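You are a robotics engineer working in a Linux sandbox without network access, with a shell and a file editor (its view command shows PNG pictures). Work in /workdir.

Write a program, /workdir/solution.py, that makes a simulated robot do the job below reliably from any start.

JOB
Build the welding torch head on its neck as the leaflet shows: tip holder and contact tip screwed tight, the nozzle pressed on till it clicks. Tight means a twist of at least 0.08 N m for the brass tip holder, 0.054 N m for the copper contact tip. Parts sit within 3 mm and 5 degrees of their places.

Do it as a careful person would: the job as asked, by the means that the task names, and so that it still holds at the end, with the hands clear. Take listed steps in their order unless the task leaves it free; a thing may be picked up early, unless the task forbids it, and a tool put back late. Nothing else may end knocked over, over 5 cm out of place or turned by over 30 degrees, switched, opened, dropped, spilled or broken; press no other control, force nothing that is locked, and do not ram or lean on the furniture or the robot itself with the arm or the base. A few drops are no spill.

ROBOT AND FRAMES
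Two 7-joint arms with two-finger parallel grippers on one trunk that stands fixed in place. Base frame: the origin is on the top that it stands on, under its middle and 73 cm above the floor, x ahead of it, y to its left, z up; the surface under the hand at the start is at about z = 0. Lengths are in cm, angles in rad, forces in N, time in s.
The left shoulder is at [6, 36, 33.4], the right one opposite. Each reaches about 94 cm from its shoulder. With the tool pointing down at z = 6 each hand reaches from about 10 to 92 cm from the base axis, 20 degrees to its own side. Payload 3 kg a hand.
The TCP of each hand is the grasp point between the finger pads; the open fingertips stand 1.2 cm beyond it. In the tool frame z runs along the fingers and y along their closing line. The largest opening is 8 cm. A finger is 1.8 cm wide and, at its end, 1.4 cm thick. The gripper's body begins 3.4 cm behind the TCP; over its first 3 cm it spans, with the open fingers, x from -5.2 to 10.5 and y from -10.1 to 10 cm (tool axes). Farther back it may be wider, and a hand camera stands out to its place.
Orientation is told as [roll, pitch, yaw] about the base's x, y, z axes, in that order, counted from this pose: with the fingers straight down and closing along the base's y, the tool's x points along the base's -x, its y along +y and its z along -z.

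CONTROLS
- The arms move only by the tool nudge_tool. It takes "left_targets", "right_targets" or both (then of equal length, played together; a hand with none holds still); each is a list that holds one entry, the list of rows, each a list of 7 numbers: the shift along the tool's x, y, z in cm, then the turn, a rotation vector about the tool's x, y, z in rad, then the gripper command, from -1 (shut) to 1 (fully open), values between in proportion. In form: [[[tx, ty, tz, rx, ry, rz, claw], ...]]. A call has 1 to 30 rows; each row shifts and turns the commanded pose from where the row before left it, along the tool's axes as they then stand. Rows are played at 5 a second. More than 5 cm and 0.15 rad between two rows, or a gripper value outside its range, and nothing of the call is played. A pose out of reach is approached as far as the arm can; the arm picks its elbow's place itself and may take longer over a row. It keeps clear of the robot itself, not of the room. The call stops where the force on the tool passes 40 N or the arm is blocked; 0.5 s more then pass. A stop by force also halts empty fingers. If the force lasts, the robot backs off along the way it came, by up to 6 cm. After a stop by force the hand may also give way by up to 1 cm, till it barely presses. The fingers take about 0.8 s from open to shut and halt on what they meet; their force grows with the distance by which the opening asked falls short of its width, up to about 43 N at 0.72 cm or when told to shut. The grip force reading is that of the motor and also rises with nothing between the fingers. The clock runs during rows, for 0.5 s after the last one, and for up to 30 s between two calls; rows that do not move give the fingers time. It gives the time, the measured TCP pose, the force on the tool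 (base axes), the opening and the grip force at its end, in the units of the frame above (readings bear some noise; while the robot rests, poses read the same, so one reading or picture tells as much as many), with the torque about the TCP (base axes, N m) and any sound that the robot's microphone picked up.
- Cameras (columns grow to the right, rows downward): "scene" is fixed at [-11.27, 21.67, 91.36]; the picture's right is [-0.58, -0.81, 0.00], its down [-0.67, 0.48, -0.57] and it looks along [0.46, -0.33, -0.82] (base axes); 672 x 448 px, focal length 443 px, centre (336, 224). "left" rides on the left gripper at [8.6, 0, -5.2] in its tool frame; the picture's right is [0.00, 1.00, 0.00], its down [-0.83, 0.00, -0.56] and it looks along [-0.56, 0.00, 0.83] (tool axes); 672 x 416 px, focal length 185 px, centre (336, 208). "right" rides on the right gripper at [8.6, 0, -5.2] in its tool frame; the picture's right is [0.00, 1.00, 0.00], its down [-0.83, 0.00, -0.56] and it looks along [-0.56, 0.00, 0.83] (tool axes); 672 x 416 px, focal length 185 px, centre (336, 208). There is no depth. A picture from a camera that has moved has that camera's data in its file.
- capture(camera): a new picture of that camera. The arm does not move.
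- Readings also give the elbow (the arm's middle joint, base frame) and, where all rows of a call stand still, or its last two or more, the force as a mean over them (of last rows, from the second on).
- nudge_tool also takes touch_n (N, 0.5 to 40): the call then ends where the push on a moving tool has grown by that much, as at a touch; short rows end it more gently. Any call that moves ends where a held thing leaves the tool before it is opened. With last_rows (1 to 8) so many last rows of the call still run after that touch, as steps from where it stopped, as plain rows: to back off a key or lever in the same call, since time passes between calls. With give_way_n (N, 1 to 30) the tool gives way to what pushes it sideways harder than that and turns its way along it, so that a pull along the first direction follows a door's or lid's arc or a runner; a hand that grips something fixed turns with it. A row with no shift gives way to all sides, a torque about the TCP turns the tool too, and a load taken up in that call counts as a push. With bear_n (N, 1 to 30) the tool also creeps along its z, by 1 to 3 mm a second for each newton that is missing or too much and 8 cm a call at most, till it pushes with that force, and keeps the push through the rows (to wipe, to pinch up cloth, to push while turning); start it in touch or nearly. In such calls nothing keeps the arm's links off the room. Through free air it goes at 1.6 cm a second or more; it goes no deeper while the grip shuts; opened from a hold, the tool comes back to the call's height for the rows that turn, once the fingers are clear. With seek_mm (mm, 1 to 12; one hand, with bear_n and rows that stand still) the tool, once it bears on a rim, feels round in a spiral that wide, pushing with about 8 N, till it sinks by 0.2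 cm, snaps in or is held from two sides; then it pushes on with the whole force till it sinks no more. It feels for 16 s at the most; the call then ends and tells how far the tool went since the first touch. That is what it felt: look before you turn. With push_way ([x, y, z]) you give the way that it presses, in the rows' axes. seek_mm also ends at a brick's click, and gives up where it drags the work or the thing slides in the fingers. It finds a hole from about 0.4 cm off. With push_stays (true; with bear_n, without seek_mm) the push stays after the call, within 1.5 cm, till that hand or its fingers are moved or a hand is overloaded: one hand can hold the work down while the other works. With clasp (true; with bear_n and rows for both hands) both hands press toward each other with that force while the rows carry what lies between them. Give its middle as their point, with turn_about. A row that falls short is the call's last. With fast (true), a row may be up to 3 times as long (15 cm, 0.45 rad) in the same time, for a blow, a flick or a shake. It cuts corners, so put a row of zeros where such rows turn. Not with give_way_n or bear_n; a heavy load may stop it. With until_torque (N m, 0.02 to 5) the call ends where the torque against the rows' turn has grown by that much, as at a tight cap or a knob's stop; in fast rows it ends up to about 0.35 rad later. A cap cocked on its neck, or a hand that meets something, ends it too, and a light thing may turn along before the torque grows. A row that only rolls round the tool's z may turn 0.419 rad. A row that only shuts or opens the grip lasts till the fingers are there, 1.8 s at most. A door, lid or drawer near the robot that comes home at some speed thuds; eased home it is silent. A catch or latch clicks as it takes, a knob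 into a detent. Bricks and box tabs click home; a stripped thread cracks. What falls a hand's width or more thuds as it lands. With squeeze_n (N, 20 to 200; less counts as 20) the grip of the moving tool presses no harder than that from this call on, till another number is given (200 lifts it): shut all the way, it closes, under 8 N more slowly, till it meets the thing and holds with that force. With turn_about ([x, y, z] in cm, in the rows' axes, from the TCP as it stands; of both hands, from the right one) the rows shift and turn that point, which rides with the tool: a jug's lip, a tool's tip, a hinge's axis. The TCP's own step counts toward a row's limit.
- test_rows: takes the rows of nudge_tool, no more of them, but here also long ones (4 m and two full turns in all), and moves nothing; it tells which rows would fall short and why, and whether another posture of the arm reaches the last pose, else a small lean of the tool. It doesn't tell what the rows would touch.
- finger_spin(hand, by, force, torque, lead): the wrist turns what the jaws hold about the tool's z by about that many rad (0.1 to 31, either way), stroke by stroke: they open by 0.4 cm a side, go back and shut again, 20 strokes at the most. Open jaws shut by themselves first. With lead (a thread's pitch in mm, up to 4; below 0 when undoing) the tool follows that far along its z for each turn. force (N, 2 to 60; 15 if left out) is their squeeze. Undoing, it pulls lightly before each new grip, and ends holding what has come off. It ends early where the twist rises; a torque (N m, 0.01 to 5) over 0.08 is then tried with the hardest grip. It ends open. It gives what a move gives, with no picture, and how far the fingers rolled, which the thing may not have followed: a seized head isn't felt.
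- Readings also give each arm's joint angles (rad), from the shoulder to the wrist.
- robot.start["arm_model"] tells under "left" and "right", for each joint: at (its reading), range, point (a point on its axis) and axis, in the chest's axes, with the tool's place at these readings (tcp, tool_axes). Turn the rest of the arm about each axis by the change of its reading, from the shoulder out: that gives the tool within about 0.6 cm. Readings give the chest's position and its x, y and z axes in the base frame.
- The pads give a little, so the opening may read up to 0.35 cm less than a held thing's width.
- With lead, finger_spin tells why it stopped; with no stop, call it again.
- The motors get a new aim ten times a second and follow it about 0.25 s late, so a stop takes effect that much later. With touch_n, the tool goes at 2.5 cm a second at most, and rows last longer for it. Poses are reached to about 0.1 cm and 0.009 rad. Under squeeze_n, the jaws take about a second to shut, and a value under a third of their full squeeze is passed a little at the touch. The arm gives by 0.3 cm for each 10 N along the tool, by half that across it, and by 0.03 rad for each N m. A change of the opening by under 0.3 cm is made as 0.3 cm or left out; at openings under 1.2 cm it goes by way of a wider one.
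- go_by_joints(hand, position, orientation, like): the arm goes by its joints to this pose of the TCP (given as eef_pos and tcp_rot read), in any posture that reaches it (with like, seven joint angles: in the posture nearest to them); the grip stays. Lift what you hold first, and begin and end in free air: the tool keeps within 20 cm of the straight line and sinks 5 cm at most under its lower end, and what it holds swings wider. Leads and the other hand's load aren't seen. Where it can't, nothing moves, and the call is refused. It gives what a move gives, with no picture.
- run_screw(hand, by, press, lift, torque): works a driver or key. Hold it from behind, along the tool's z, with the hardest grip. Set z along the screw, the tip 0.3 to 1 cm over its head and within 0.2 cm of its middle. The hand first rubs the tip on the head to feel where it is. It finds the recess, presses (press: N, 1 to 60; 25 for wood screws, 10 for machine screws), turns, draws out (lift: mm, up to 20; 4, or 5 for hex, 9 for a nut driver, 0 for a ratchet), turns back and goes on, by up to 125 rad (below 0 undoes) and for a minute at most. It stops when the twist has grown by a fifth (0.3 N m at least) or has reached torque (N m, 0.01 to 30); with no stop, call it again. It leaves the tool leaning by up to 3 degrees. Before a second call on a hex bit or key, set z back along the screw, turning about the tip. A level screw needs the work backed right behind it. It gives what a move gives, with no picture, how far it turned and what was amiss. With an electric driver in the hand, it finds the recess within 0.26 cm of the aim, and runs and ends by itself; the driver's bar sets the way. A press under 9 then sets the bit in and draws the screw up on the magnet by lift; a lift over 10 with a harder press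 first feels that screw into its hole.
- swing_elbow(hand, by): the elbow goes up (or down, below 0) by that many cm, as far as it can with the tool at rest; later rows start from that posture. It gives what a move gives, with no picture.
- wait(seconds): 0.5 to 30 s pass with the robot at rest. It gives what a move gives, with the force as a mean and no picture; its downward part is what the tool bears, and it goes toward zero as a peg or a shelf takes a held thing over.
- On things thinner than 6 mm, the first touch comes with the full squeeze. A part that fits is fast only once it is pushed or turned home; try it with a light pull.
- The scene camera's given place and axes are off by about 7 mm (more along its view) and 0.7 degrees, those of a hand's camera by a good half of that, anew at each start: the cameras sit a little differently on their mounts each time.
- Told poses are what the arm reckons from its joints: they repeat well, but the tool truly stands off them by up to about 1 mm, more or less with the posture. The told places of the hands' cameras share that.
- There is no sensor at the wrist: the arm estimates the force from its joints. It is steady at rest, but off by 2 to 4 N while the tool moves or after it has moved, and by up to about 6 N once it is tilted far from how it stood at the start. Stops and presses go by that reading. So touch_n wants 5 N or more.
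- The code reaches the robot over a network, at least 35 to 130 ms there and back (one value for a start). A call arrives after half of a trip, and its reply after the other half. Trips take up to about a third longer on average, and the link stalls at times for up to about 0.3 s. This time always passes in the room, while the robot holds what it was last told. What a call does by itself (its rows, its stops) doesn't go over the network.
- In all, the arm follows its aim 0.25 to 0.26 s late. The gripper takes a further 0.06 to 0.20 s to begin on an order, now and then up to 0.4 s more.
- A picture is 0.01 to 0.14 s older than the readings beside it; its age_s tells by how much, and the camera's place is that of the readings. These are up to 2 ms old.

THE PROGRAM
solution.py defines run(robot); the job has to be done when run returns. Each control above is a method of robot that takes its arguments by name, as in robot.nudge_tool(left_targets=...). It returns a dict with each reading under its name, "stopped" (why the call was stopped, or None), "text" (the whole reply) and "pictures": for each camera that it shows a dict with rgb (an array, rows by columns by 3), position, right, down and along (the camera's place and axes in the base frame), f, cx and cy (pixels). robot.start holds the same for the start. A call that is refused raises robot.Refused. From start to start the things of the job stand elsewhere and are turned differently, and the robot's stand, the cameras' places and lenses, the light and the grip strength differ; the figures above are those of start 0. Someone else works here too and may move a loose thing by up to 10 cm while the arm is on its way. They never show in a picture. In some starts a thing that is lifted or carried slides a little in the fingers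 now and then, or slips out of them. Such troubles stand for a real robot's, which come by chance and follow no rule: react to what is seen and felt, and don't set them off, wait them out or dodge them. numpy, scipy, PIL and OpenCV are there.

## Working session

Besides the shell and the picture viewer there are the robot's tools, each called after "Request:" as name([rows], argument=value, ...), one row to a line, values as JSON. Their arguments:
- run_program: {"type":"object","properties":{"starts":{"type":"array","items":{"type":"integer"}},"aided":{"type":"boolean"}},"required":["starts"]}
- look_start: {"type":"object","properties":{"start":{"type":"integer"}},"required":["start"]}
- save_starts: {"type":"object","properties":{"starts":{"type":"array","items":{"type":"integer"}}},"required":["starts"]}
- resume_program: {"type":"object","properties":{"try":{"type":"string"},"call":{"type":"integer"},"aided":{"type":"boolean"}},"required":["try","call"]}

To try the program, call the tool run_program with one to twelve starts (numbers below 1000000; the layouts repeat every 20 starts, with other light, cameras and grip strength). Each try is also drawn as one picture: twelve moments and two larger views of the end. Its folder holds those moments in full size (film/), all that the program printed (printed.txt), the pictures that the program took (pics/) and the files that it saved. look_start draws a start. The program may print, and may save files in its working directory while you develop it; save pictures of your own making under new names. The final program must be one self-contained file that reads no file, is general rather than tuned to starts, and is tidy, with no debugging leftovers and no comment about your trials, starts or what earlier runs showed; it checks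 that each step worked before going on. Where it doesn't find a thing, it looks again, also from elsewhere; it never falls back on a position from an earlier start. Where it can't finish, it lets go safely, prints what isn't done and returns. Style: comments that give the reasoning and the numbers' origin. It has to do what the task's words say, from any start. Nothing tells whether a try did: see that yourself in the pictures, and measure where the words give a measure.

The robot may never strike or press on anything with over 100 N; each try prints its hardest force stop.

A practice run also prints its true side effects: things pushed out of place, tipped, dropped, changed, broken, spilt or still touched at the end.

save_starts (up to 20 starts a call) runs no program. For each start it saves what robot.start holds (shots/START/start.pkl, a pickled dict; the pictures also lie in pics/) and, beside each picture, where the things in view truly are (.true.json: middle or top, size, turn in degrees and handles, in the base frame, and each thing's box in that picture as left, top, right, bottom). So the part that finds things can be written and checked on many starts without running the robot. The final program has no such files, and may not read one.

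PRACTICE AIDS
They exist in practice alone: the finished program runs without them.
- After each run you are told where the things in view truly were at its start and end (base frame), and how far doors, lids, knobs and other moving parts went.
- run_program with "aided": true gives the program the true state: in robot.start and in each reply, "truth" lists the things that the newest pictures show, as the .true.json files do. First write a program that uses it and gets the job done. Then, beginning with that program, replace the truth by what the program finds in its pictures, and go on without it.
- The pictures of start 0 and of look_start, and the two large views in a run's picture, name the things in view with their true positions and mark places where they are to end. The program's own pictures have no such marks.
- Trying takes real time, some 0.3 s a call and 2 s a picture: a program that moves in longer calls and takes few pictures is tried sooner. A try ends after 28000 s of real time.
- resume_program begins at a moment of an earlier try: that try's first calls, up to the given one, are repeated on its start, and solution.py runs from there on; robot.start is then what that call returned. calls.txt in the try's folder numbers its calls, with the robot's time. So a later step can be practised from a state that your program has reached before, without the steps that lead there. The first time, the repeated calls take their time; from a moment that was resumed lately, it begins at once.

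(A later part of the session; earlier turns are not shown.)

```bash
cd /workdir && cat src/55_grasps.py src/30_parts.py
```

```text
# ---------------------------------------------------------------- choosing a grasp

class Grasp(NamedTuple):
    """A pose and an opening for the fingers, and what it is good for: "fit" (the part can go
    straight onto the neck), "pass" (to the other hand), "shift" (to a free place on the bench),
    "topple" (the part stands on its head) or "rake" (one finger draws it out of a corner)."""
    purpose: str
    p: np.ndarray
    R: np.ndarray
    opening: float
    cost: float


FINGER_GAP = 0.13  # under the fingertips, which reach 1.2 cm beyond the TCP and are 1.8 cm wide
RAKE_WAY = 7.0


def standing(solid):
    return abs(solid.axis[2]) > 0.85


def off_bench(grasp):
    sunk = FINGER_GAP - extent(grasp.p, grasp.R, gripper_boxes(grasp.opening)[:2])[0][2]
    return grasp._replace(p=grasp.p + UP * max(sunk, 0))


def grasps_from_above(solid):
    """A standing part by its upper end; in a tight place with the hand leaning, or higher up."""
    shape, upright = solid.shape, solid.axis[2] > 0
    height, up = (shape.top_grip, solid.axis) if upright else (shape.length - shape.top_grip, -solid.axis)
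    for pitch, higher, yaw in grid(np.radians([0, 10, -10, 20, -20, 30]), [0, 0.4], np.radians(np.arange(0, 360, 15))):
        R = frame(-up, -heading(yaw)) @ turn([0, pitch, 0])
        # The pads' lower ends, 0.7 cm beyond the TCP, stay on the part's axis.
        p = solid.point(height) - 0.7 * (up + R[:, 2]) + higher * up
        yield off_bench(Grasp("fit" if upright else "topple", p, R, 2 * shape.radius + 1.4, 4 * abs(pitch) + 2 * higher))


def side_grasp(solid, purpose, height, opening, skew=0.0, pitch=0.0, cost=0.0):
    """Over the point that far up a lying part. Without skew, the camera is at its bottom end."""
    over = unit(UP - solid.axis * solid.axis[2])
    R = turn(skew * over) @ frame(-over, -solid.axis) @ turn([0, pitch, 0])
    reach = 1.2 * np.cos(pitch) + 0.9 * abs(np.sin(pitch))
    p = solid.point(height) + over * max(reach + FINGER_GAP - solid.shape.radius, 0)
    return off_bench(Grasp(purpose, p, R, opening, cost))


def passing_grasps(solid):
    for lying in (solid, solid.flipped())[:1 + solid.shape.reversible]:
        for spare, cost in ((1.6, 0.0), (1.0, 0.5)):
            yield side_grasp(lying, "pass", solid.shape.low_grip, 2 * solid.shape.radius + spare, cost=cost)


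def shifting_grasps(solid):
    """Any hold on a lying part. One that is askew turns the part as the fingers close."""
    length, width = solid.shape.length, 2 * solid.shape.radius
    for pitch, flip in grid(np.radians([0, -10, 10, -20, 20, 30, 40]), [0, np.pi]):
        for share, skew in grid([0.5, 0.3, 0.7, 0.15, 0.85], np.radians([0, -12, 12, -24, 24])):
            yield side_grasp(solid, "shift", share * length, width + 1.0 + 2.2 * abs(skew), skew + flip, pitch,
                             abs(pitch) + 2 * abs(skew) + 2 * abs(share - 0.5))
        if length < 4:  # end to end
            yield side_grasp(solid, "shift", length / 2, length + 1.0, np.pi / 2 + flip, pitch, abs(pitch) + 0.7)


def raking_grasps(solid):
    """Wide open, with one finger just behind the part; the hand then moves the other one's way."""
    for pitch, skew in grid(np.radians([0, -10, 10, 20]), np.radians(np.arange(0, 360, 10))):
        behind_part = solid.shape.radius + solid.shape.length / 2 * abs(np.sin(skew)) + 0.3
        for share, side in grid([0.5, 0.75, 0.25, 0.95, 0.05], [-1, 1]):
            grasp = side_grasp(solid, "rake", share * solid.shape.length, 8.0, skew, pitch,
                               abs(pitch) + abs(np.sin(skew)) + 2 * abs(share - 0.5))
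            yield grasp._replace(p=grasp.p + side * (4 - behind_part) * grasp.R[:, 1])


def rake_way(solid, grasp):
    along = unit(grasp.R[:, 1] * [1, 1, 0])
    return RAKE_WAY * along * np.sign((grasp.p - solid.at) @ along)


def clear_grasps(solid, room):
    """Grasps at which the hand touches nothing else: the most useful kind first, and within a
    kind the easiest and roomiest."""
    obstacles = room.obstacles(solid.at, solid.shape)
    for kind in [grasps_from_above] if standing(solid) else [passing_grasps, shifting_grasps, raking_grasps]:
        rated = []
        for grasp in kind(solid):
            way = np.linspace(0, rake_way(solid, grasp), 8) if grasp.purpose == "rake" else np.zeros((1, 3))
            gap = 1.5
            for step in way:
                gap = min(gap, clearance(grasp.p + step, grasp.R, gripper_boxes(grasp.opening), obstacles))
                if gap < 0.05:
                    break
            else:
                rated.append(grasp._replace(cost=grasp.cost - gap))
        yield from sorted(rated, key=lambda grasp: grasp.cost)


def follow(grasp, old, new):
    """A grasp moved level with the part, when a closer look has placed that better."""
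    R = np.eye(3) if standing(old) else bend(unit(old.axis * [1, 1, 0]), unit(new.axis * [1, 1, 0]))
    return grasp._replace(p=np.r_[(new.at + R @ (grasp.p - old.at))[:2], grasp.p[2]], R=R @ grasp.R)


def free_places(held, room):
    """Poses at which a held part rests on the open bench, with room to take it from either end."""
    # The hand leans, as far as the bench lets it, so that the part lies level or stands. One
    # that would stand on its head is left to topple.
    pitch = -((np.arctan2(held.axis[0], held.axis[2]) + np.pi / 4) % (np.pi / 2) - np.pi / 4)
    if abs(held.axis[1]) > 0.85:
        pitch = 0.0
    elif held.axis[2] > 0.7 and not held.shape.reversible:
        pitch = 0.6
    lean = turn([0, np.clip(pitch, -0.3, 0.6), 0])
    height = -balls_of(held.out_of(np.zeros(3), TOOL_DOWN @ lean))[:, 2].min()
    # Nearer the robot than this, the arms get in each other's way.
    places = grid(np.arange(20, 39, 2.0), np.arange(-24, 25, 2.0), [0.0])
    places = places[(cells_at(ndimage.binary_erosion(room.open_bench, iterations=15), places) > 0.5)
                    & (np.hypot(places[:, 0] - 6, np.abs(places[:, 1]) - 36) > 26)]
    things = room.obstacles(np.array([28, 0, 0]), held.shape)

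    def merit(place):
        gaps = np.linalg.norm((things[:, :3] - place)[:, :2], axis=1) - things[:, 3]
        return min(np.min(gaps - np.minimum(things[:, 2], 5)), 6) - 0.1 * np.linalg.norm(place - [28, 0, 0])

    for least in (1.5, 0.3):
        for place in sorted(places, key=merit, reverse=True):
            for yaw in (np.pi / 2, -np.pi / 2, 0.0, np.pi):
                R = down(yaw) @ lean
                p = off_bench(Grasp("shift", place - R @ held.at * [1, 1, 0] + height * UP, R, 6.0, 0.0)).p
                later = [clearance(place + 1.4 * UP, down(yaw + flip), gripper_boxes(6.0), things) for flip in (0, np.pi)]
                if clearance(p, R, gripper_boxes(6.0), things) > 0.3 and min(later) > least:
                    yield p, R


# ---------------------------------------------------------------- the parts, and finding them

def warmth(rgb):
    """Red less blue as a share of the brightness. Shadows and highlights don't change it: it is
    -0.3 on the blue stand, nil on the bench, and 0.02 to 0.04 on nickel and on cream plastic."""
    return (rgb[..., 0] - rgb[..., 2]) / (rgb.sum(-1) + 30)


class Finish(NamedTuple):
    """A vivid finish has a hue in degrees, and a mix of red, green and blue that is nil on grey.
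    A pale one shows by its warmth, and by steps of brightness as far as these can be trusted."""
    hue: float = None
    mix: tuple = None
    trust: float = 0.0

    def channels(self, rgb):
        """How much of the finish there is, scaled like a grey level, and the grey level."""
        tint = rgb @ self.mix if self.mix else 1500 * np.clip(warmth(rgb), -0.015, 0.04)
        return np.float32(np.stack([tint, rgb.mean(-1)], -1))

    def step(self, slopes, mouth, aloft):
        """The step sought across an edge, from the channels' slopes away from the surface: the
        finish fades at the outline, and a bore's mouth is dark. Aloft, a pale part may show
        against the leaflet's paper, which is as warm; there any step will do."""
        tint, grey = slopes[..., 0], slopes[..., 1]
        return np.where(mouth, -grey, np.hypot(tint / 2, grey) if aloft and not self.mix else self.trust * np.abs(grey) - tint)

    def shows(self, rgb):
        """How much each pixel looks like this finish, from 0 to 1."""
        hue, saturation, _ = cv2.cvtColor(rgb, cv2.COLOR_RGB2HSV).transpose(2, 0, 1)
        vivid = np.clip((saturation - 0.2) / 0.2, 0, 1)
        if self.mix:
            return vivid * np.exp(-(((hue - self.hue + 180) % 360 - 180) / 13) ** 2)
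        # The blurred edge of a vivid thing looks pale and warm, too.
        return (1 - ndimage.maximum_filter(vivid, 5)) * np.clip(warmth(rgb) / 0.02, -0.5, 1)


BRASS, COPPER, RED = Finish(45, (0.5, 0.5, -1)), Finish(22, (1, -0.3, -0.7)), Finish(8, (1, -0.7, -0.3))
CREAM, NICKEL = Finish(trust=0.5), Finish(trust=0.1)  # nickel's highlights are not its outline


class Shape:
    """A turned part: (height, radius) up its outside, the radii of the mouths of its bores at the
    bottom and at the top, and where its bottom end belongs. All were measured in pictures.
    `grips` are the TCP's heights up the part for a hand across its lower half and for one from above."""

    def __init__(self, name, finish, profile, bores, seat, grips=(None, None)):
        self.name, self.finish, self.bores, self.seat = name, finish, bores, seat
        self.low_grip, self.top_grip = grips
        self.length, self.radius = profile[-1][0], max(r for _, r in profile)
        closed = np.array([(0, 0), *profile, (self.length, 0)])
        self.s, self.r = closed[:, 0] - self.length / 2, closed[:, 1]
        self.reversible = bores[0] == bores[1] and profile[0][1] == profile[-1][1]


RING = Shape("insulator ring", CREAM, [(0, 0.975), (1.2, 0.975)], (0.65, 0.65), 7.0, (-0.3, 1.35))
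HOLDER = Shape("tip holder", BRASS, [(0, 0.7), (2.52, 0.7), (2.6, 0.62)], (0.48, 0.35), 8.2, (0.38, 2.6))
DIFFUSER = Shape("gas diffuser", RED, [(0, 0.975), (2.2, 0.975)], (0.77, 0.77), 8.2, (0.2, 2.0))
TIP = Shape("contact tip", COPPER, [(0, 0.21), (0.1, 0.3), (0.7, 0.3), (0.7, 0.5), (2.45, 0.5), (3.1, 0.27)],
            (0, 0), 10.1, (0.5, 2.8))
NOZZLE = Shape("gas nozzle", NICKEL, [(0, 1.23), (5.2, 1.23), (7.8, 0.93)], (1.04, 0.78), 5.5, (2.0, 4.9))
PARTS = (RING, HOLDER, DIFFUSER, TIP, NOZZLE)  # in the leaflet's order
# The neck's brass end: the shoulder that takes the ring, and the threaded stud.
NECK = Shape("neck", BRASS, [(0, 0.575), (1.2, 0.575), (1.2, 0.4), (1.9, 0.4), (2.0, 0.3)], (0, 0), 7.0)


class Solid(NamedTuple):
    """A shape with the place of its middle, and its axis from the bottom end to the top."""
    shape: Shape
    at: np.ndarray
    axis: np.ndarray

    @property
    def aloft(self):
        return self.at[2] > 8.5

    def point(self, height):
        return self.at + np.multiply.outer(np.asarray(height) - self.shape.length / 2, self.axis)

    def out_of(self, p, R):
        """From the frame of a tool at this pose into the base frame."""
        return Solid(self.shape, p + R @ self.at, R @ self.axis)

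    def into(self, p, R):
        return Solid(self.shape, (self.at - p) @ R, self.axis @ R)

    def flipped(self):
        return Solid(self.shape, self.at, -self.axis)

    def contains(self, points):
        s = (points - self.at) @ self.axis
        r = np.linalg.norm(points - self.at - s[..., None] * self.axis, axis=-1)
        return r < np.interp(s, self.shape.s, self.shape.r, 0, 0) - 0.03

    def edges(self, view):
        """What a view shows of the outline and of a bore's mouth: points, tangents, sides away
        from the part's own surface, and which of them belong to the mouth."""
        shape, axis = self.shape, self.axis
        height = (view.at - self.at) @ axis
        front = view.at - self.at - height * axis
        distance, front = np.linalg.norm(front), unit(front + 1e-9)
        aside = np.cross(axis, front)

        def radial(angle):
            return np.multiply.outer(np.cos(angle), front) + np.multiply.outer(np.sin(angle), aside)

        rows = []  # height, radius, angle, tangent (round, along, out), side (out, along), mouth
        s, r = shape.s, shape.r
        ds, dr = unit(np.column_stack([np.diff(s), np.diff(r)])).T
        round_ = np.linspace(0, 2 * np.pi, 36, endpoint=False)
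        facing = (ds * (distance * np.cos(round_)[:, None] - r[1:]) - dr * (height - s[1:])) > 0
        for i in range(1, len(ds)):
            # A rim is outline where only one of the two faces that meet in it is turned to the eye.
            rows += [(s[i], r[i], a, 1, 0, 0, ds[i - 1] + ds[i], -dr[i - 1] - dr[i], 0)
                     for a in round_[facing[:, i - 1] != facing[:, i]][::1 if r[i] > 0.45 else 2]]
            # A cone or cylinder is outline along the two lines where the line of sight grazes it.
            graze = (r[i] + dr[i] / max(ds[i], 1e-9) * (height - s[i])) / max(distance, 1e-9)
            if ds[i] > 0 and abs(graze) < 1:
                n = int((s[i + 1] - s[i]) / (0.2 * shape.radius) + 0.5)
                rows += [(s[i] + t * (s[i + 1] - s[i]), r[i] + t * (r[i + 1] - r[i]), sign * np.arccos(graze),
                          0, ds[i], dr[i], ds[i], -dr[i], 0) for t in (np.arange(n) + 0.5) / max(n, 1) for sign in (1, -1)]
        for end, bore in zip((-1, 1), shape.bores):
            if bore and end * height - shape.length / 2 > 0.3 * distance:
                rows += [(end * shape.length / 2, bore, a, 1, 0, 0, -1, 0, 1) for a in round_[::2]]
        table = np.array(rows)
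        out, round_ = radial(table[:, 2]), radial(table[:, 2] + np.pi / 2)
        points = self.at + table[:, :1] * axis + table[:, 1:2] * out
        tangents = table[:, 3:4] * round_ + table[:, 4:5] * axis + table[:, 5:6] * out
        sides, mouth = table[:, 6:7] * out + table[:, 7:8] * axis, table[:, 8] > 0
        sight = points + np.linspace(-2, 2, 20)[:, None, None] * unit(view.at - points)
        keep = view.sees(points) & (mouth | ~self.contains(sight).any(0))
        return points[keep], tangents[keep], sides[keep], mouth[keep]


def search(guesses, views, shifts=np.zeros((1, 3)), blur=1.0):
    """Try each guess at each shift. Returns (score, solid) for each guess, the best first.

    The score is the mean cosine between the picture's gradient and the edge's normal, so it
    hardly depends on the light; gradients no steeper than the grain count for little."""
    finish = guesses[0].shape.finish
    scores, counts = np.zeros((len(guesses), len(shifts))), np.zeros((len(guesses), 1))
    for view in views:
        smooth = cv2.GaussianBlur(finish.channels(view.rgb), (0, 0), blur)
        slopes = [cv2.Sobel(smooth, cv2.CV_32F, *d, ksize=1) / 2 for d in ((1, 0), (0, 1))]
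        for k, guess in enumerate(guesses):
            points, tangents, sides, mouth = guess.edges(view)
            if len(points) < 8:
                continue
            pixels, normals = view.normals(points, tangents, sides)
            pixels = pixels + (view.project(guess.at + shifts) - view.project(guess.at))[:, None]
            (gx, gy), (nx, ny) = (sample(slope, pixels) for slope in slopes), np.float32(normals.T[..., None])
            over, along = (finish.step(slope, mouth, guess.aloft) for slope in (gx * nx + gy * ny, gx * ny - gy * nx))
            scores[k] += np.sum(over / np.sqrt(over ** 2 + along ** 2 + 16 / blur), 1)
            counts[k] += len(points)
    scores /= counts + 15  # so that a few edge points can't score high by chance
    found = [(row.max(), guess._replace(at=guess.at + shifts[row.argmax()])) for row, guess in zip(scores, guesses)]
    return sorted(found, key=lambda pair: -pair[0])


def refine(solid, views, axes, spread, reaches=(3, 2, 1.5)):
    """Fit a solid to the edges in the views. `spread` is how far it is expected to be off: three
    shifts along and three turns about `axes`. Returns it, and the share of its edges that fit."""
    def moved(e):
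        return axes @ (e[:3] * spread[:3]), turn(axes @ (e[3:] * spread[3:]))

    guess, finish, e, spread = solid, solid.shape.finish, np.zeros(6), np.asarray(spread)
    for reach in reaches:
        found, count = [], 0
        shift, R = moved(e)
        for view in views:
            points, tangents, sides, mouth = solid.edges(view)
            if len(points) < 8:
                continue
            pixels, normals = view.normals(points, tangents, sides)
            edges, steep = view.find_edges(pixels, normals, reach, finish.channels,
                                           lambda slopes: finish.step(slopes, mouth[:, None], guess.aloft))
            keep = steep > 2.5  # grey levels a pixel; the grain reaches about 1.5
            # A mouth's edge is a chamfer, whose look changes with the light, so it weighs less.
            weight = np.minimum(steep / 8, 1) * np.where(mouth, 0.5, 1)
            found.append((view, (points[keep] - solid.at) @ R, edges[keep], normals[keep], weight[keep]))
            count += len(points)

        def misses(e, weighted):
            shift, R = moved(e)
            return np.concatenate([np.zeros(0)] + [
                np.sum((view.project(guess.at + shift + local @ R.T) - edge) * normal, 1) * weight ** weighted
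                for view, local, edge, normal, weight in found])

        # Neighbouring edge points err alike, so each counts as good to 1 px only. Far ones are
        # weighed down afresh in each round.
        for _ in range(4):
            miss = misses(e, True)
            slopes = np.column_stack([(misses(e + 1e-3 * d, True) - miss) / 1e-3 for d in np.eye(6)])
            trust = 1 / (1 + (misses(e, False) / (0.3 * reach)) ** 2)
            e = e - np.linalg.solve(slopes.T * trust @ slopes + np.eye(6), slopes.T * trust @ miss + e)
        shift, R = moved(e)
        solid = Solid(guess.shape, guess.at + shift, R @ guess.axis)
    return solid, np.sum(np.abs(misses(e, False)) < 0.8) / max(count, 20)
```

```bash
cd /workdir && cat src/45_room.py src/60_sight.py src/40_joints.py
```

```text
# ---------------------------------------------------------------- the bench and what stands on it

CELL = 0.2  # cm to a cell of the maps
BENCH = np.stack(np.meshgrid(np.arange(-4, 66, CELL), np.arange(-50, 50, CELL), [0.0], indexing="ij"), -1)[:, :, 0]
# The neck's stand as boxes round the neck's foot, y toward the gas pipe: plate, post, clamp, pipe.
STAND = np.array([((-3.5, -3.9, 0), (3.5, 8.4, 0.7)), ((-2, -3.1, 0), (2, -1.2, 3.2)),
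                  ((-1.65, -3.05, 0), (1.65, 1.9, 5.05)), ((-0.8, 1.9, 0), (0.8, 8.2, 3.4))])
PLATE = STAND[0, 1, 2]
RACK = np.array([(-2, -2.5, 0), (2, 2.5, 1.2)])
SLEEVE = Shape("neck's sleeve", None, [(0, 1.24), (0.45, 1.24), (0.45, 0.98), (1.95, 0.98)], (0, 0), 5.05)
# The leaflet stands like an easel, 42 cm wide and 26.5 cm high; its face leans back by this much.
LEAN = 0.58
WALL = 66.0  # the hands stay short of this; the wall behind the bench is some 70 cm ahead
# The robot's own fixed parts as balls (x, y, z, radius): the arms' feet, and the mast between
# them with its foot and bracket.
ROBOT = np.array([(5, y, z, 10) for y in (-36, 36) for z in range(0, 45, 4)] + [(1, 0, z, 3) for z in range(10, 60, 2)]
                 + [(0, 0, 0, 5.5), (0, 0, 3, 5.5), (0, 0, 6, 5.5), (5, 0, 9, 3.8)], float)


def top_view(view, z):
    """A picture redrawn on the level plane at height z, and where that plane is in sight."""
    points = BENCH + z * UP
    return sample(view.rgb, view.project(points)), view.sees(points)


def agreed(maps):
    """The mean of (values, in sight) maps over the views; nil where fewer than two see a place."""
    count = sum(seen.astype(int) for _, seen in maps)
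    return (sum(values * seen for values, seen in maps) / np.maximum(count, 1) * (count >= 2)).astype(np.float32)


def peaks(values, blur, count):
    """The bench places of a map's highest peaks, after a blur of so many cm."""
    values = cv2.GaussianBlur(values, (0, 0), blur / CELL)
    tops = (values == ndimage.maximum_filter(values, int(4 * blur / CELL))) & (values > 0.15 * values.max())
    return BENCH[tops][np.argsort(-values[tops])[:count]]


def grid(*spans):
    """All combinations of the values along each axis."""
    return np.stack(np.meshgrid(*spans, indexing="ij"), -1).reshape(-1, len(spans))


def box_surface(low, high, spacing):
    """Points on the faces of a box."""
    points = grid(*[np.linspace(a, b, int((b - a) / spacing) + 2) for a, b in zip(low, high)])
    return points[np.any(np.isclose(points, low) | np.isclose(points, high), 1)]


def balls(points, radius):
    return np.column_stack([points, np.broadcast_to(radius, len(points))])


def extent(p, R, boxes):
    """The lowest and the highest coordinates of a hand's boxes in the base frame."""
    middles, halves = p + boxes.mean(1) @ R.T, (boxes[:, 1] - boxes[:, 0]) / 2 @ np.abs(R.T)
    return (middles - halves).min(0), (middles + halves).max(0)


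def clearance(p, R, boxes, obstacles):
    """How far a hand's boxes are from the balls, the wall and, fingers apart, the bench."""
    local = R.T @ (obstacles[:, :3] - p).T
    gaps = np.maximum(np.maximum(boxes[:, 0, :, None] - local, local - boxes[:, 1, :, None]), 0)
    nearest = np.min(np.sqrt(np.sum(gaps ** 2, 1).min(0)) - obstacles[:, 3], initial=99)
    low, high = extent(p, R, boxes[2:])
    return min(nearest, low[2] - 0.3, WALL - high[0])


def balls_of(solid, margin=0.1):
    """A solid as rings of small balls."""
    shape = solid.shape
    s, angle = grid(np.linspace(0.01, shape.length - 0.01, int(shape.length / 0.4) + 2), np.arange(12) * np.pi / 6).T
    u, v = across(solid.axis)
    out = np.outer(np.cos(angle), u) + np.outer(np.sin(angle), v)
    return balls(solid.point(s) + np.interp(s - shape.length / 2, shape.s, shape.r)[:, None] * out, margin)


def find_rectangle(views, box, coloured):
    """The best match, from 0 to 1, of a box's top to a colour, with its middle and its yaw."""
    values = agreed([(coloured(rgb), seen) for rgb, seen in (top_view(view, box[1, 2]) for view in views)])
    cells, matches = grid(*[np.arange(-45, 46) * CELL] * 2, [0.0]), []
    for yaw in np.radians(np.arange(0, 180, 2)):
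        outside = np.max((np.abs(cells @ turn(yaw * UP)) - (box[1] - box[0]) / 2)[:, :2], 1).reshape(91, 91)
        # The colour just inside the edge and not just outside; the middle may be covered.
        weights = np.float32(-outside * np.exp(-(outside / 0.8) ** 2))
        match = cv2.filter2D(values, -1, weights / weights[weights > 0].sum())
        matches.append((match.max(), BENCH.reshape(-1, 3)[match.argmax()], yaw))
    return max(matches, key=lambda match: match[0])


def find_rack(views):
    """The middle and axes of the empty rack for contact tips, or None."""
    match, middle, yaw = find_rectangle(
        views, RACK, lambda rgb: np.clip(np.minimum(warmth(rgb), 0.1 - warmth(rgb)) / 0.025, 0, 1))
    return (middle, turn(yaw * UP)) if match > 0.45 else None


def find_stand(views):
    """The neck and the axes of its stand, or None. The neck is near one end of the blue plate."""
    low, high = STAND[0]
    _, middle, yaw = find_rectangle(views, STAND[0], lambda rgb: np.clip(-warmth(rgb) / 0.12, 0, 1))
    found = []
    for axes in (turn(yaw * UP), turn((yaw + np.pi) * UP)):
        guess = Solid(NECK, middle - axes @ [0, (low[1] + high[1]) / 2, 0] + 8.0 * UP, UP)
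        found.append((*search([guess], views, grid(*[np.arange(-0.8, 0.81, 0.1)] * 2, [0.0]))[0], axes))
    score, neck, axes = max(found, key=lambda entry: entry[0])
    return (refine(neck, views, np.eye(3), [0.2, 0.2] + [1e-3] * 4)[0], axes) if score > 0.4 else None


def find_leaflet(views, neck):
    """A point on the foot of the leaflet's face, and axes with x level into it, or None.

    Only on the true face does its print look alike from all places."""
    details = []
    for view in views:
        grey = view.rgb.mean(2)
        detail = cv2.GaussianBlur(grey, (0, 0), 1.5) - cv2.GaussianBlur(grey, (0, 0), 5)
        details.append(np.pad((np.tanh(detail / 10) * view.unscreened())[1:-1, 1:-1], 1))
    face = grid(np.arange(1, 20, 0.5), np.arange(-8, 13, 0.5)) @ [[LEAN, 0, 1], [0, 1, 0]]
    feet = np.r_[neck.at[:2], 0] + np.outer(np.arange(4, 30, 0.25), heading(0))
    matches = []
    for yaw in np.radians(np.arange(-21, 21.1, 1.5)):
        points = feet[:, None] + face @ turn(yaw * UP).T
        seen = np.array([sample(detail, view.project(points)) for view, detail in zip(views, details)])
        energy = np.sum(seen ** 2, (0, 2))
        likeness = (np.sum(seen.sum(0) ** 2, 1) - energy) / (energy + 0.1 * len(face))
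        matches.append((likeness.max(), feet[likeness.argmax()], turn(yaw * UP)))
    likeness, foot, axes = max(matches, key=lambda match: match[0])
    return (foot, axes) if likeness > 0.9 else None


def find_clutter(views, known):
    """The map's cells under other work: broad dark or coloured patches that are not `known`."""
    odd = agreed([((np.ptp(rgb, axis=2) > 0.26 * rgb.max(2)) | (rgb.mean(2) < 64), seen)
                  for rgb, seen in (top_view(view, 0.5) for view in views)])
    disc = cv2.getStructuringElement(cv2.MORPH_ELLIPSE, (21, 21))  # wider than any part or tape
    broad = cv2.morphologyEx(np.uint8((odd > 0.45) & ~known), cv2.MORPH_OPEN, disc)
    return ndimage.binary_fill_holes(cv2.morphologyEx(broad, cv2.MORPH_CLOSE, disc, iterations=2))


def resting_poses(shape, place):
    """The ways a part can rest on the bench at a place: on either end, or on its side."""
    steps = 36 if shape.length > 5 else 24
    axes = [UP, -UP] + [heading(2 * np.pi * i / steps) for i in range(steps)]
    if shape.reversible:
        axes = axes[:1] + axes[2:2 + steps // 2]
    return [Solid(shape, place + UP * (shape.length / 2 if axis[2] else shape.radius), axis) for axis in axes]


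def cells_at(values, points):
    return ndimage.map_coordinates(np.float32(values), (points - BENCH[0, 0]).reshape(-1, 3).T[:2] / CELL, order=1)


def standing_out(solid, values):
    """How much higher a map is on a part than a little way outside it."""
    inside = solid.at + 0.8 * (balls_of(solid)[:, :3] - solid.at)
    rim = np.array([heading(angle) for angle in np.arange(12) * np.pi / 6]) * (solid.shape.radius + 1.1)
    outside = solid.point([0.2, solid.shape.length - 0.2])[:, None] + rim
    return np.clip(cells_at(values, inside).mean() - max(np.percentile(cells_at(values, outside), 70), 0), 0, 1)


def best_resting_pose(shape, place, views, span, blur):
    """The (score, solid) that fits best within `span` of a place, on the bench or the stand's plate."""
    steps = np.linspace(-span, span, 13)
    ranked = search(resting_poses(shape, place), views[:3], grid(steps, steps, [0.0, PLATE]), blur)
    fitted = [refine(solid, views, np.eye(3), [0.3, 0.3, 0.2, 0.1, 0.1, 0.15], (2 * blur, 2, 1.5))[0]
              for _, solid in ranked[:4]]
    return search(fitted, views)[0]


def find_part(shape, views, allowed):
    """Where a part may lie, as (score, solid): at the patches of its finish, the pose whose
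    outline fits best. The true part scores 0.6 to 0.9."""
    values = agreed([(shape.finish.shows(rgb), seen)
                     for rgb, seen in (top_view(view, shape.radius + 0.3) for view in views)])
    values = ndimage.grey_closing(values, 5)  # over a bore's dark mouth
    blur, found = (shape.radius + shape.length / 2) / 3, []
    # Less the surroundings' share, so that large things of the same finish don't count.
    for place in peaks((values - cv2.GaussianBlur(values, (0, 0), 3 * blur / CELL)) * allowed, blur, 9):
        seeing = sorted((view for view in views if view.sees(place + UP)),
                        key=lambda view: np.linalg.norm(view.at - place))
        score, solid = best_resting_pose(shape, place, seeing, 0.15 * shape.length + 0.4, 1.5)
        found.append((score * (0.4 + 0.6 * standing_out(solid, values)), solid))
    return found


class Room:
    """What the hands must keep clear of, as small balls, and what blocks the cameras' sight."""

    def __init__(self):
        self.neck = None
        self.loose = {}  # where each part that is still to be fitted was last seen
        self.built = []  # the parts on the neck
        self.doubted = {shape: [] for shape in PARTS}  # places where a closer look didn't show it

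    def survey(self, views):
        """Find the things that stay; false if the neck or the leaflet doesn't show."""
        stand = find_stand(views)
        leaflet = stand and find_leaflet(views, stand[0])
        if not leaflet:
            return False
        (self.neck, axes), (foot, facing) = stand, leaflet
        base = np.r_[self.neck.at[:2], 0]
        # The neighbours' leaflets stand in a row with this one, so the board is taken as endless.
        board = frame(facing @ [LEAN, 0, 1], facing[:, 0])
        self.stand, self.board = (base, axes), (foot, board, np.array([[(-0.5, -70, -1), (1, 70, 31)]]))
        ahead = (BENCH - foot) @ facing[:, 0] < -0.5
        on_stand = np.all(np.abs(((BENCH - base) @ axes - STAND[0].mean(0))[..., :2]) < [5, 8], -1)
        clutter = find_clutter(views, on_stand | ~ahead)
        self.open_bench = ahead & ~ndimage.binary_dilation(clutter, np.ones((3, 3)), 12)
        for x, y, _, radius in ROBOT[ROBOT[:, 2] == 0]:
            self.open_bench &= np.hypot(BENCH[..., 0] - x, BENCH[..., 1] - y) > radius + 1.5
        cells = BENCH[::5, ::5][clutter[::5, ::5]]
        # The radii are margins for how well each was found. Other work stands up to 7 cm high.
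        things = [balls(base + box_surface(*box, 0.4) @ axes.T, 0.05) for box in STAND]
        things += [balls_of(self.on_neck(SLEEVE)), balls_of(self.on_neck(NECK)),
                   balls(foot + grid([0.0], np.arange(-45, 45.0), np.arange(0, 32.0)) @ board.T, 0.7)]
        things += [balls(cells + z * UP, 0.7) for z in (1, 3, 5, 7)] + [ROBOT]
        rack = find_rack(views)
        if rack:
            self.open_bench &= np.any(np.abs((BENCH - rack[0]) @ rack[1]) > RACK[1] + 0.3, -1)
            things.append(balls(rack[0] + box_surface(*RACK, 0.6) @ rack[1].T, 0.3))
        self.fixed = np.vstack(things)
        return True

    def locate(self, views):
        """Look for loose parts; the ones most easily told go first, and then claim their places."""
        allowed = self.open_bench.copy()
        for shape in (DIFFUSER, HOLDER, TIP, NOZZLE, RING):
            if shape not in self.built:
                found = [(score - 0.15 * sum(np.linalg.norm(solid.at - at) < 1.5 for at in self.doubted[shape]), solid)
                         for score, solid in find_part(shape, views, allowed)]
                score, solid = max(found, key=lambda pair: pair[0], default=(0, None))
                if score > 0.45:
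                    self.loose[shape] = solid
            if shape in self.loose:
                spine = self.loose[shape].point(np.linspace(0, shape.length, 9))
                allowed &= np.linalg.norm((BENCH[:, :, None] - spine)[..., :2], axis=-1).min(2) > shape.radius + 0.3

    def on_neck(self, shape, neck=None):
        """A shape at its seat."""
        return Solid(shape, np.r_[(neck or self.neck).at[:2], shape.seat + shape.length / 2], UP)

    @property
    def top(self):
        return max(shape.seat + shape.length for shape in [NECK] + self.built)

    def screens(self):
        if not self.neck:
            return []
        column = [(-0.7, -0.7, 0), (0.7, 0.7, max(shape.seat + shape.length for shape in [SLEEVE] + self.built))]
        return [(*self.stand, np.r_[STAND[1:], [column]]), self.board]

    def obstacles(self, near, but=None):
        """The balls within a hand's size of a place, less those of one part."""
        solids = [self.on_neck(shape) for shape in self.built] + list(self.loose.values())
        found = np.vstack([self.fixed] + [balls_of(solid, 0.15) for solid in solids if solid.shape is not but])
        return found[np.linalg.norm(found[:, :3] - near, axis=1) < 32]

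    def clearance(self, p, R, opening, held=None):
        """How far a hand at this pose, with what it holds, is from touching anything."""
        boxes = gripper_boxes(opening)
        if held:
            half = np.abs(held.axis) * held.shape.length / 2 + held.shape.radius
            boxes = np.r_[boxes, [(held.at - half, held.at + half)]]
        if not self.neck:  # till the survey, all that is known is that the leaflets stand far out
            return min(WALL - extent(p, R, boxes)[1][0], p[2] - (27 if p[0] > 40 else 15))
        return clearance(p, R, boxes, self.obstacles(p, held and held.shape))


# ---------------------------------------------------------------- close looks

def viewpoints(solid, room):
    """Poses of the open hand from which its camera sees all of a part, the nearest first."""
    along = 0.0 if standing(solid) else np.arctan2(solid.axis[1], solid.axis[0])
    for z, short, yaw in grid([5, 8, 11, 15, 20], [1, -3], along + np.radians([0, 180, 90, -90, 45, -45, 135, -135])):
        p, R = solid.at + z * UP - short * heading(yaw), down(yaw)
        hidden = np.any([behind(screen, p + R @ CAMERA_AT, balls_of(solid)[:, :3]) for screen in room.screens()], 0)
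        if hidden.mean() < 0.1 and room.clearance(p, R, 8.0) > 1.5:
            yield p, R


def shows(view, solid):
    """Whether a picture agrees with a part being there; it does if it shows too little to tell."""
    count = len(solid.edges(view)[0])
    steps = np.linspace(-0.3, 0.3, 7)
    return count < 25 or search([solid], [view], grid(steps, steps, [0.0]), 1.5)[0][0] * (count + 15) / count > 0.45


def wide_bore_votes(solid, views):
    """Above nil if the tip holder's bottom end shows the wide bore, or its top the narrow one.

    A circle between the two bores' radii lies in the dark of the wide one, and on the bright
    face round the narrow one."""
    u, v = across(solid.axis)
    circle = np.array([np.cos(angle) * u + np.sin(angle) * v for angle in np.arange(24) * np.pi / 12])
    votes = 0.0
    for view in views:
        for sign, centre in zip((1, -1), solid.point([0, HOLDER.length])):
            ray = view.at - centre
            facing = -sign * unit(ray) @ solid.axis
            if facing > 0.45 and view.sees(centre + 0.6 * circle).all():
                between, face = (np.median(sample(view.rgb, view.project(centre + r * circle)[None])[..., :2].sum(-1))
                                 for r in (0.38, 0.6))
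                votes += sign * np.clip(np.log(face / between) - 0.25, -0.3, 0.3) * facing * 100 / (ray @ ray)
    return votes


def settle(solid, views):
    """Refit a loose part to close views, the right way round."""
    shape, loosely = solid.shape, [0.2, 0.2, 0.2, 0.1, 0.1, 0.1]
    guesses = [solid, solid.flipped()] if shape in (TIP, NOZZLE) else [solid]
    # Only from the side does the tip's stub have another outline than its cone.
    square = [view for view in views if abs(unit(view.at - solid.at) @ solid.axis) < 0.4] or views
    solid = search([refine(guess, views, np.eye(3), loosely, (5, 3, 2, 1.5))[0] for guess in guesses], square)[0][1]
    # A part that is nearly level or upright on the bench or the plate is exactly so.
    axis = UP * np.sign(solid.axis[2]) if standing(solid) else unit(solid.axis * [1, 1, 0])
    height = shape.length / 2 if standing(solid) else shape.radius
    for floor in (0.0, PLATE):
        if axis @ solid.axis > np.cos(0.2) and abs(solid.at[2] - height - floor) < 0.3:
            resting = Solid(shape, np.r_[solid.at[:2], height + floor], axis)
            solid = refine(resting, views, np.eye(3), [0.2, 0.2, 0.05, 1e-3, 1e-3, 0.1])[0]
    if shape.reversible:
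        return solid.flipped() if solid.axis[2] < -0.85 else solid
    return solid.flipped() if shape is HOLDER and wide_bore_votes(solid, views) < 0 else solid


def refit_held(solid, view, p, R):
    """A held part after a look by the hand that holds it.

    Between the pads it can only slide and swing. One camera can't tell a slide from a shift
    along the line of sight, so it is taken to have slid the way that its weight pulls, and only
    if that fits clearly better than any place within 0.12 cm of where it was."""
    steps = np.linspace(-0.12, 0.12, 7)
    stayed = search([solid], [view], grid(steps / 2, steps, [0.0]) @ view.axes.T)[0][0]
    fall = unit(R[:, 1] * R[2, 1] - UP)
    swings = [turn(angle * R[:, 1]) for angle in np.arange(-0.7, 0.71, 0.05)]
    guesses = [Solid(solid.shape, p + S @ (solid.at - p), S @ solid.axis) for S in swings]
    score, moved = search(guesses, [view], np.outer(np.arange(-0.3, 1.5, 0.05), fall))[0]
    if score < max(stayed + 0.08, 0.4):
        return solid
    return refine(moved, [view], frame(fall, R[:, 1]), [1e-3, 0.03, 0.2, 0.05, 1e-3, 1e-3])[0]


def find_on_neck(seated, views):
    """A part where it stands on the neck, at or above its seat; None if it doesn't show there."""
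    score, solid = search([seated._replace(at=seated.at + lift * UP) for lift in np.arange(-0.3, 5.5, 0.1)],
                          views, grid([-0.1, 0, 0.1], [-0.1, 0, 0.1], [0.0]), 1.5)[0]
    solid = refine(solid, views, np.eye(3), [0.1, 0.1, 0.2, 0.02, 0.02, 1e-3])[0]
    return solid if search([solid], views)[0][0] > 0.56 else None  # 0.7 or more if it is there, else under 0.5


# ---------------------------------------------------------------- the arm's joints

class Joints:
    """One arm's kinematics, from the model that the robot gives. Postures come in batches."""

    def __init__(self, start, hand):
        model = start["arm_model"][hand]
        chest, origin = np.array(start["chest axes"]).T, np.array(start["chest position"])
        self.rest, self.range = np.array(model["at"]), np.array(model["range"])
        self.points = np.array(model["point"]) @ chest.T + origin
        self.axes = unit(np.array(model["axis"]) @ chest.T)
        self.tcp = chest @ model["tcp"] + origin
        self.tool = turn(rotvec_of(chest @ np.array(model["tool_axes"]).T))
        self.shoulder = self.points[0]

    def forward(self, q):
        """The TCP, the tool's axes, and a point and the axis of each joint."""
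        turns = turn(((q - self.rest)[..., None] * self.axes).reshape(-1, 3)).reshape(-1, 7, 3, 3)
        R, shift = np.tile(np.eye(3), (len(q), 1, 1)), np.zeros((len(q), 3))
        points, axes = np.empty((2, len(q), 7, 3))
        for i in range(7):
            points[:, i], axes[:, i] = R @ self.points[i] + shift, R @ self.axes[i]
            R = R @ turns[:, i]
            shift = points[:, i] - R @ self.points[i]
        return R @ self.tcp + shift, R @ self.tool, points, axes

    def solve(self, p, R, q, lean):
        """Newton's method from postures q, with the elbow `lean` cm to the left of the upright
        plane through shoulder and wrist (None: as it is). Returns the postures and which of
        them reach the pose."""
        left = unit(np.cross(UP, p - 20 * R[:, 2] - self.shoulder))
        if lean is None:
            lean = (self.forward(q)[2][:, 3] - self.shoulder) @ left
        for _ in range(30):
            at, tool, points, axes = self.forward(q)
            miss = np.column_stack([(p - at) / 30, rotvec_of(R @ tool.transpose(0, 2, 1)),
                                    (lean - (points[:, 3] - self.shoulder) @ left) / 30])
            elbow = np.cross(axes, points[:, 3:4] - points) @ left * (np.arange(7) < 3)
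            J = np.concatenate([np.cross(axes, at[:, None] - points) / 30, axes, elbow[..., None] / 30], 2)
            step = np.linalg.solve(J @ J.transpose(0, 2, 1) + 1e-3 * np.eye(7), J @ miss[..., None])[..., 0]
            q = q + step / np.maximum(1, 2 * np.abs(step).max(1, keepdims=True))
            q = np.clip(q, self.range[:, 0] + 0.08, self.range[:, 1] - 0.08)
            if np.abs(step).max() < 1e-3:
                break
        return q, np.linalg.norm(miss[:, :6], axis=1) < 3e-3

    def postures(self, p, R, near):
        """Postures that reach a pose, the easiest first: joints mid-range, elbow upright, and
        not far from `near`."""
        out = p - 20 * R[:, 2] - self.shoulder  # the wrist lies 20 cm behind the TCP
        bearing = self.axes[0, 2] * np.arctan2(out[1], out[0])
        lean, roll = np.meshgrid([0.0, -7, 7, -14, 14], [-2.7, -0.8, 1.1])
        seeds = np.array([[bearing, 0.3, 0, 2.3, 0, 0.7, r] for r in roll.ravel()])
        q, reached = self.solve(p, R, seeds, lean.ravel())
        strain = (q - self.range.mean(1)) / np.ptp(self.range, axis=1) * 2
        cost = (np.sum(strain ** 8 + 0.02 * (q - near) ** 2, 1) + 0.1 * q[:, 2] ** 2
                + 0.3 * (lean.ravel() / 14) ** 2)
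        found = []
        for i in np.argsort(cost):
            if reached[i] and all(np.abs(q[i] - other).max() > 0.15 for other in found):
                found.append(q[i])
        return found
```

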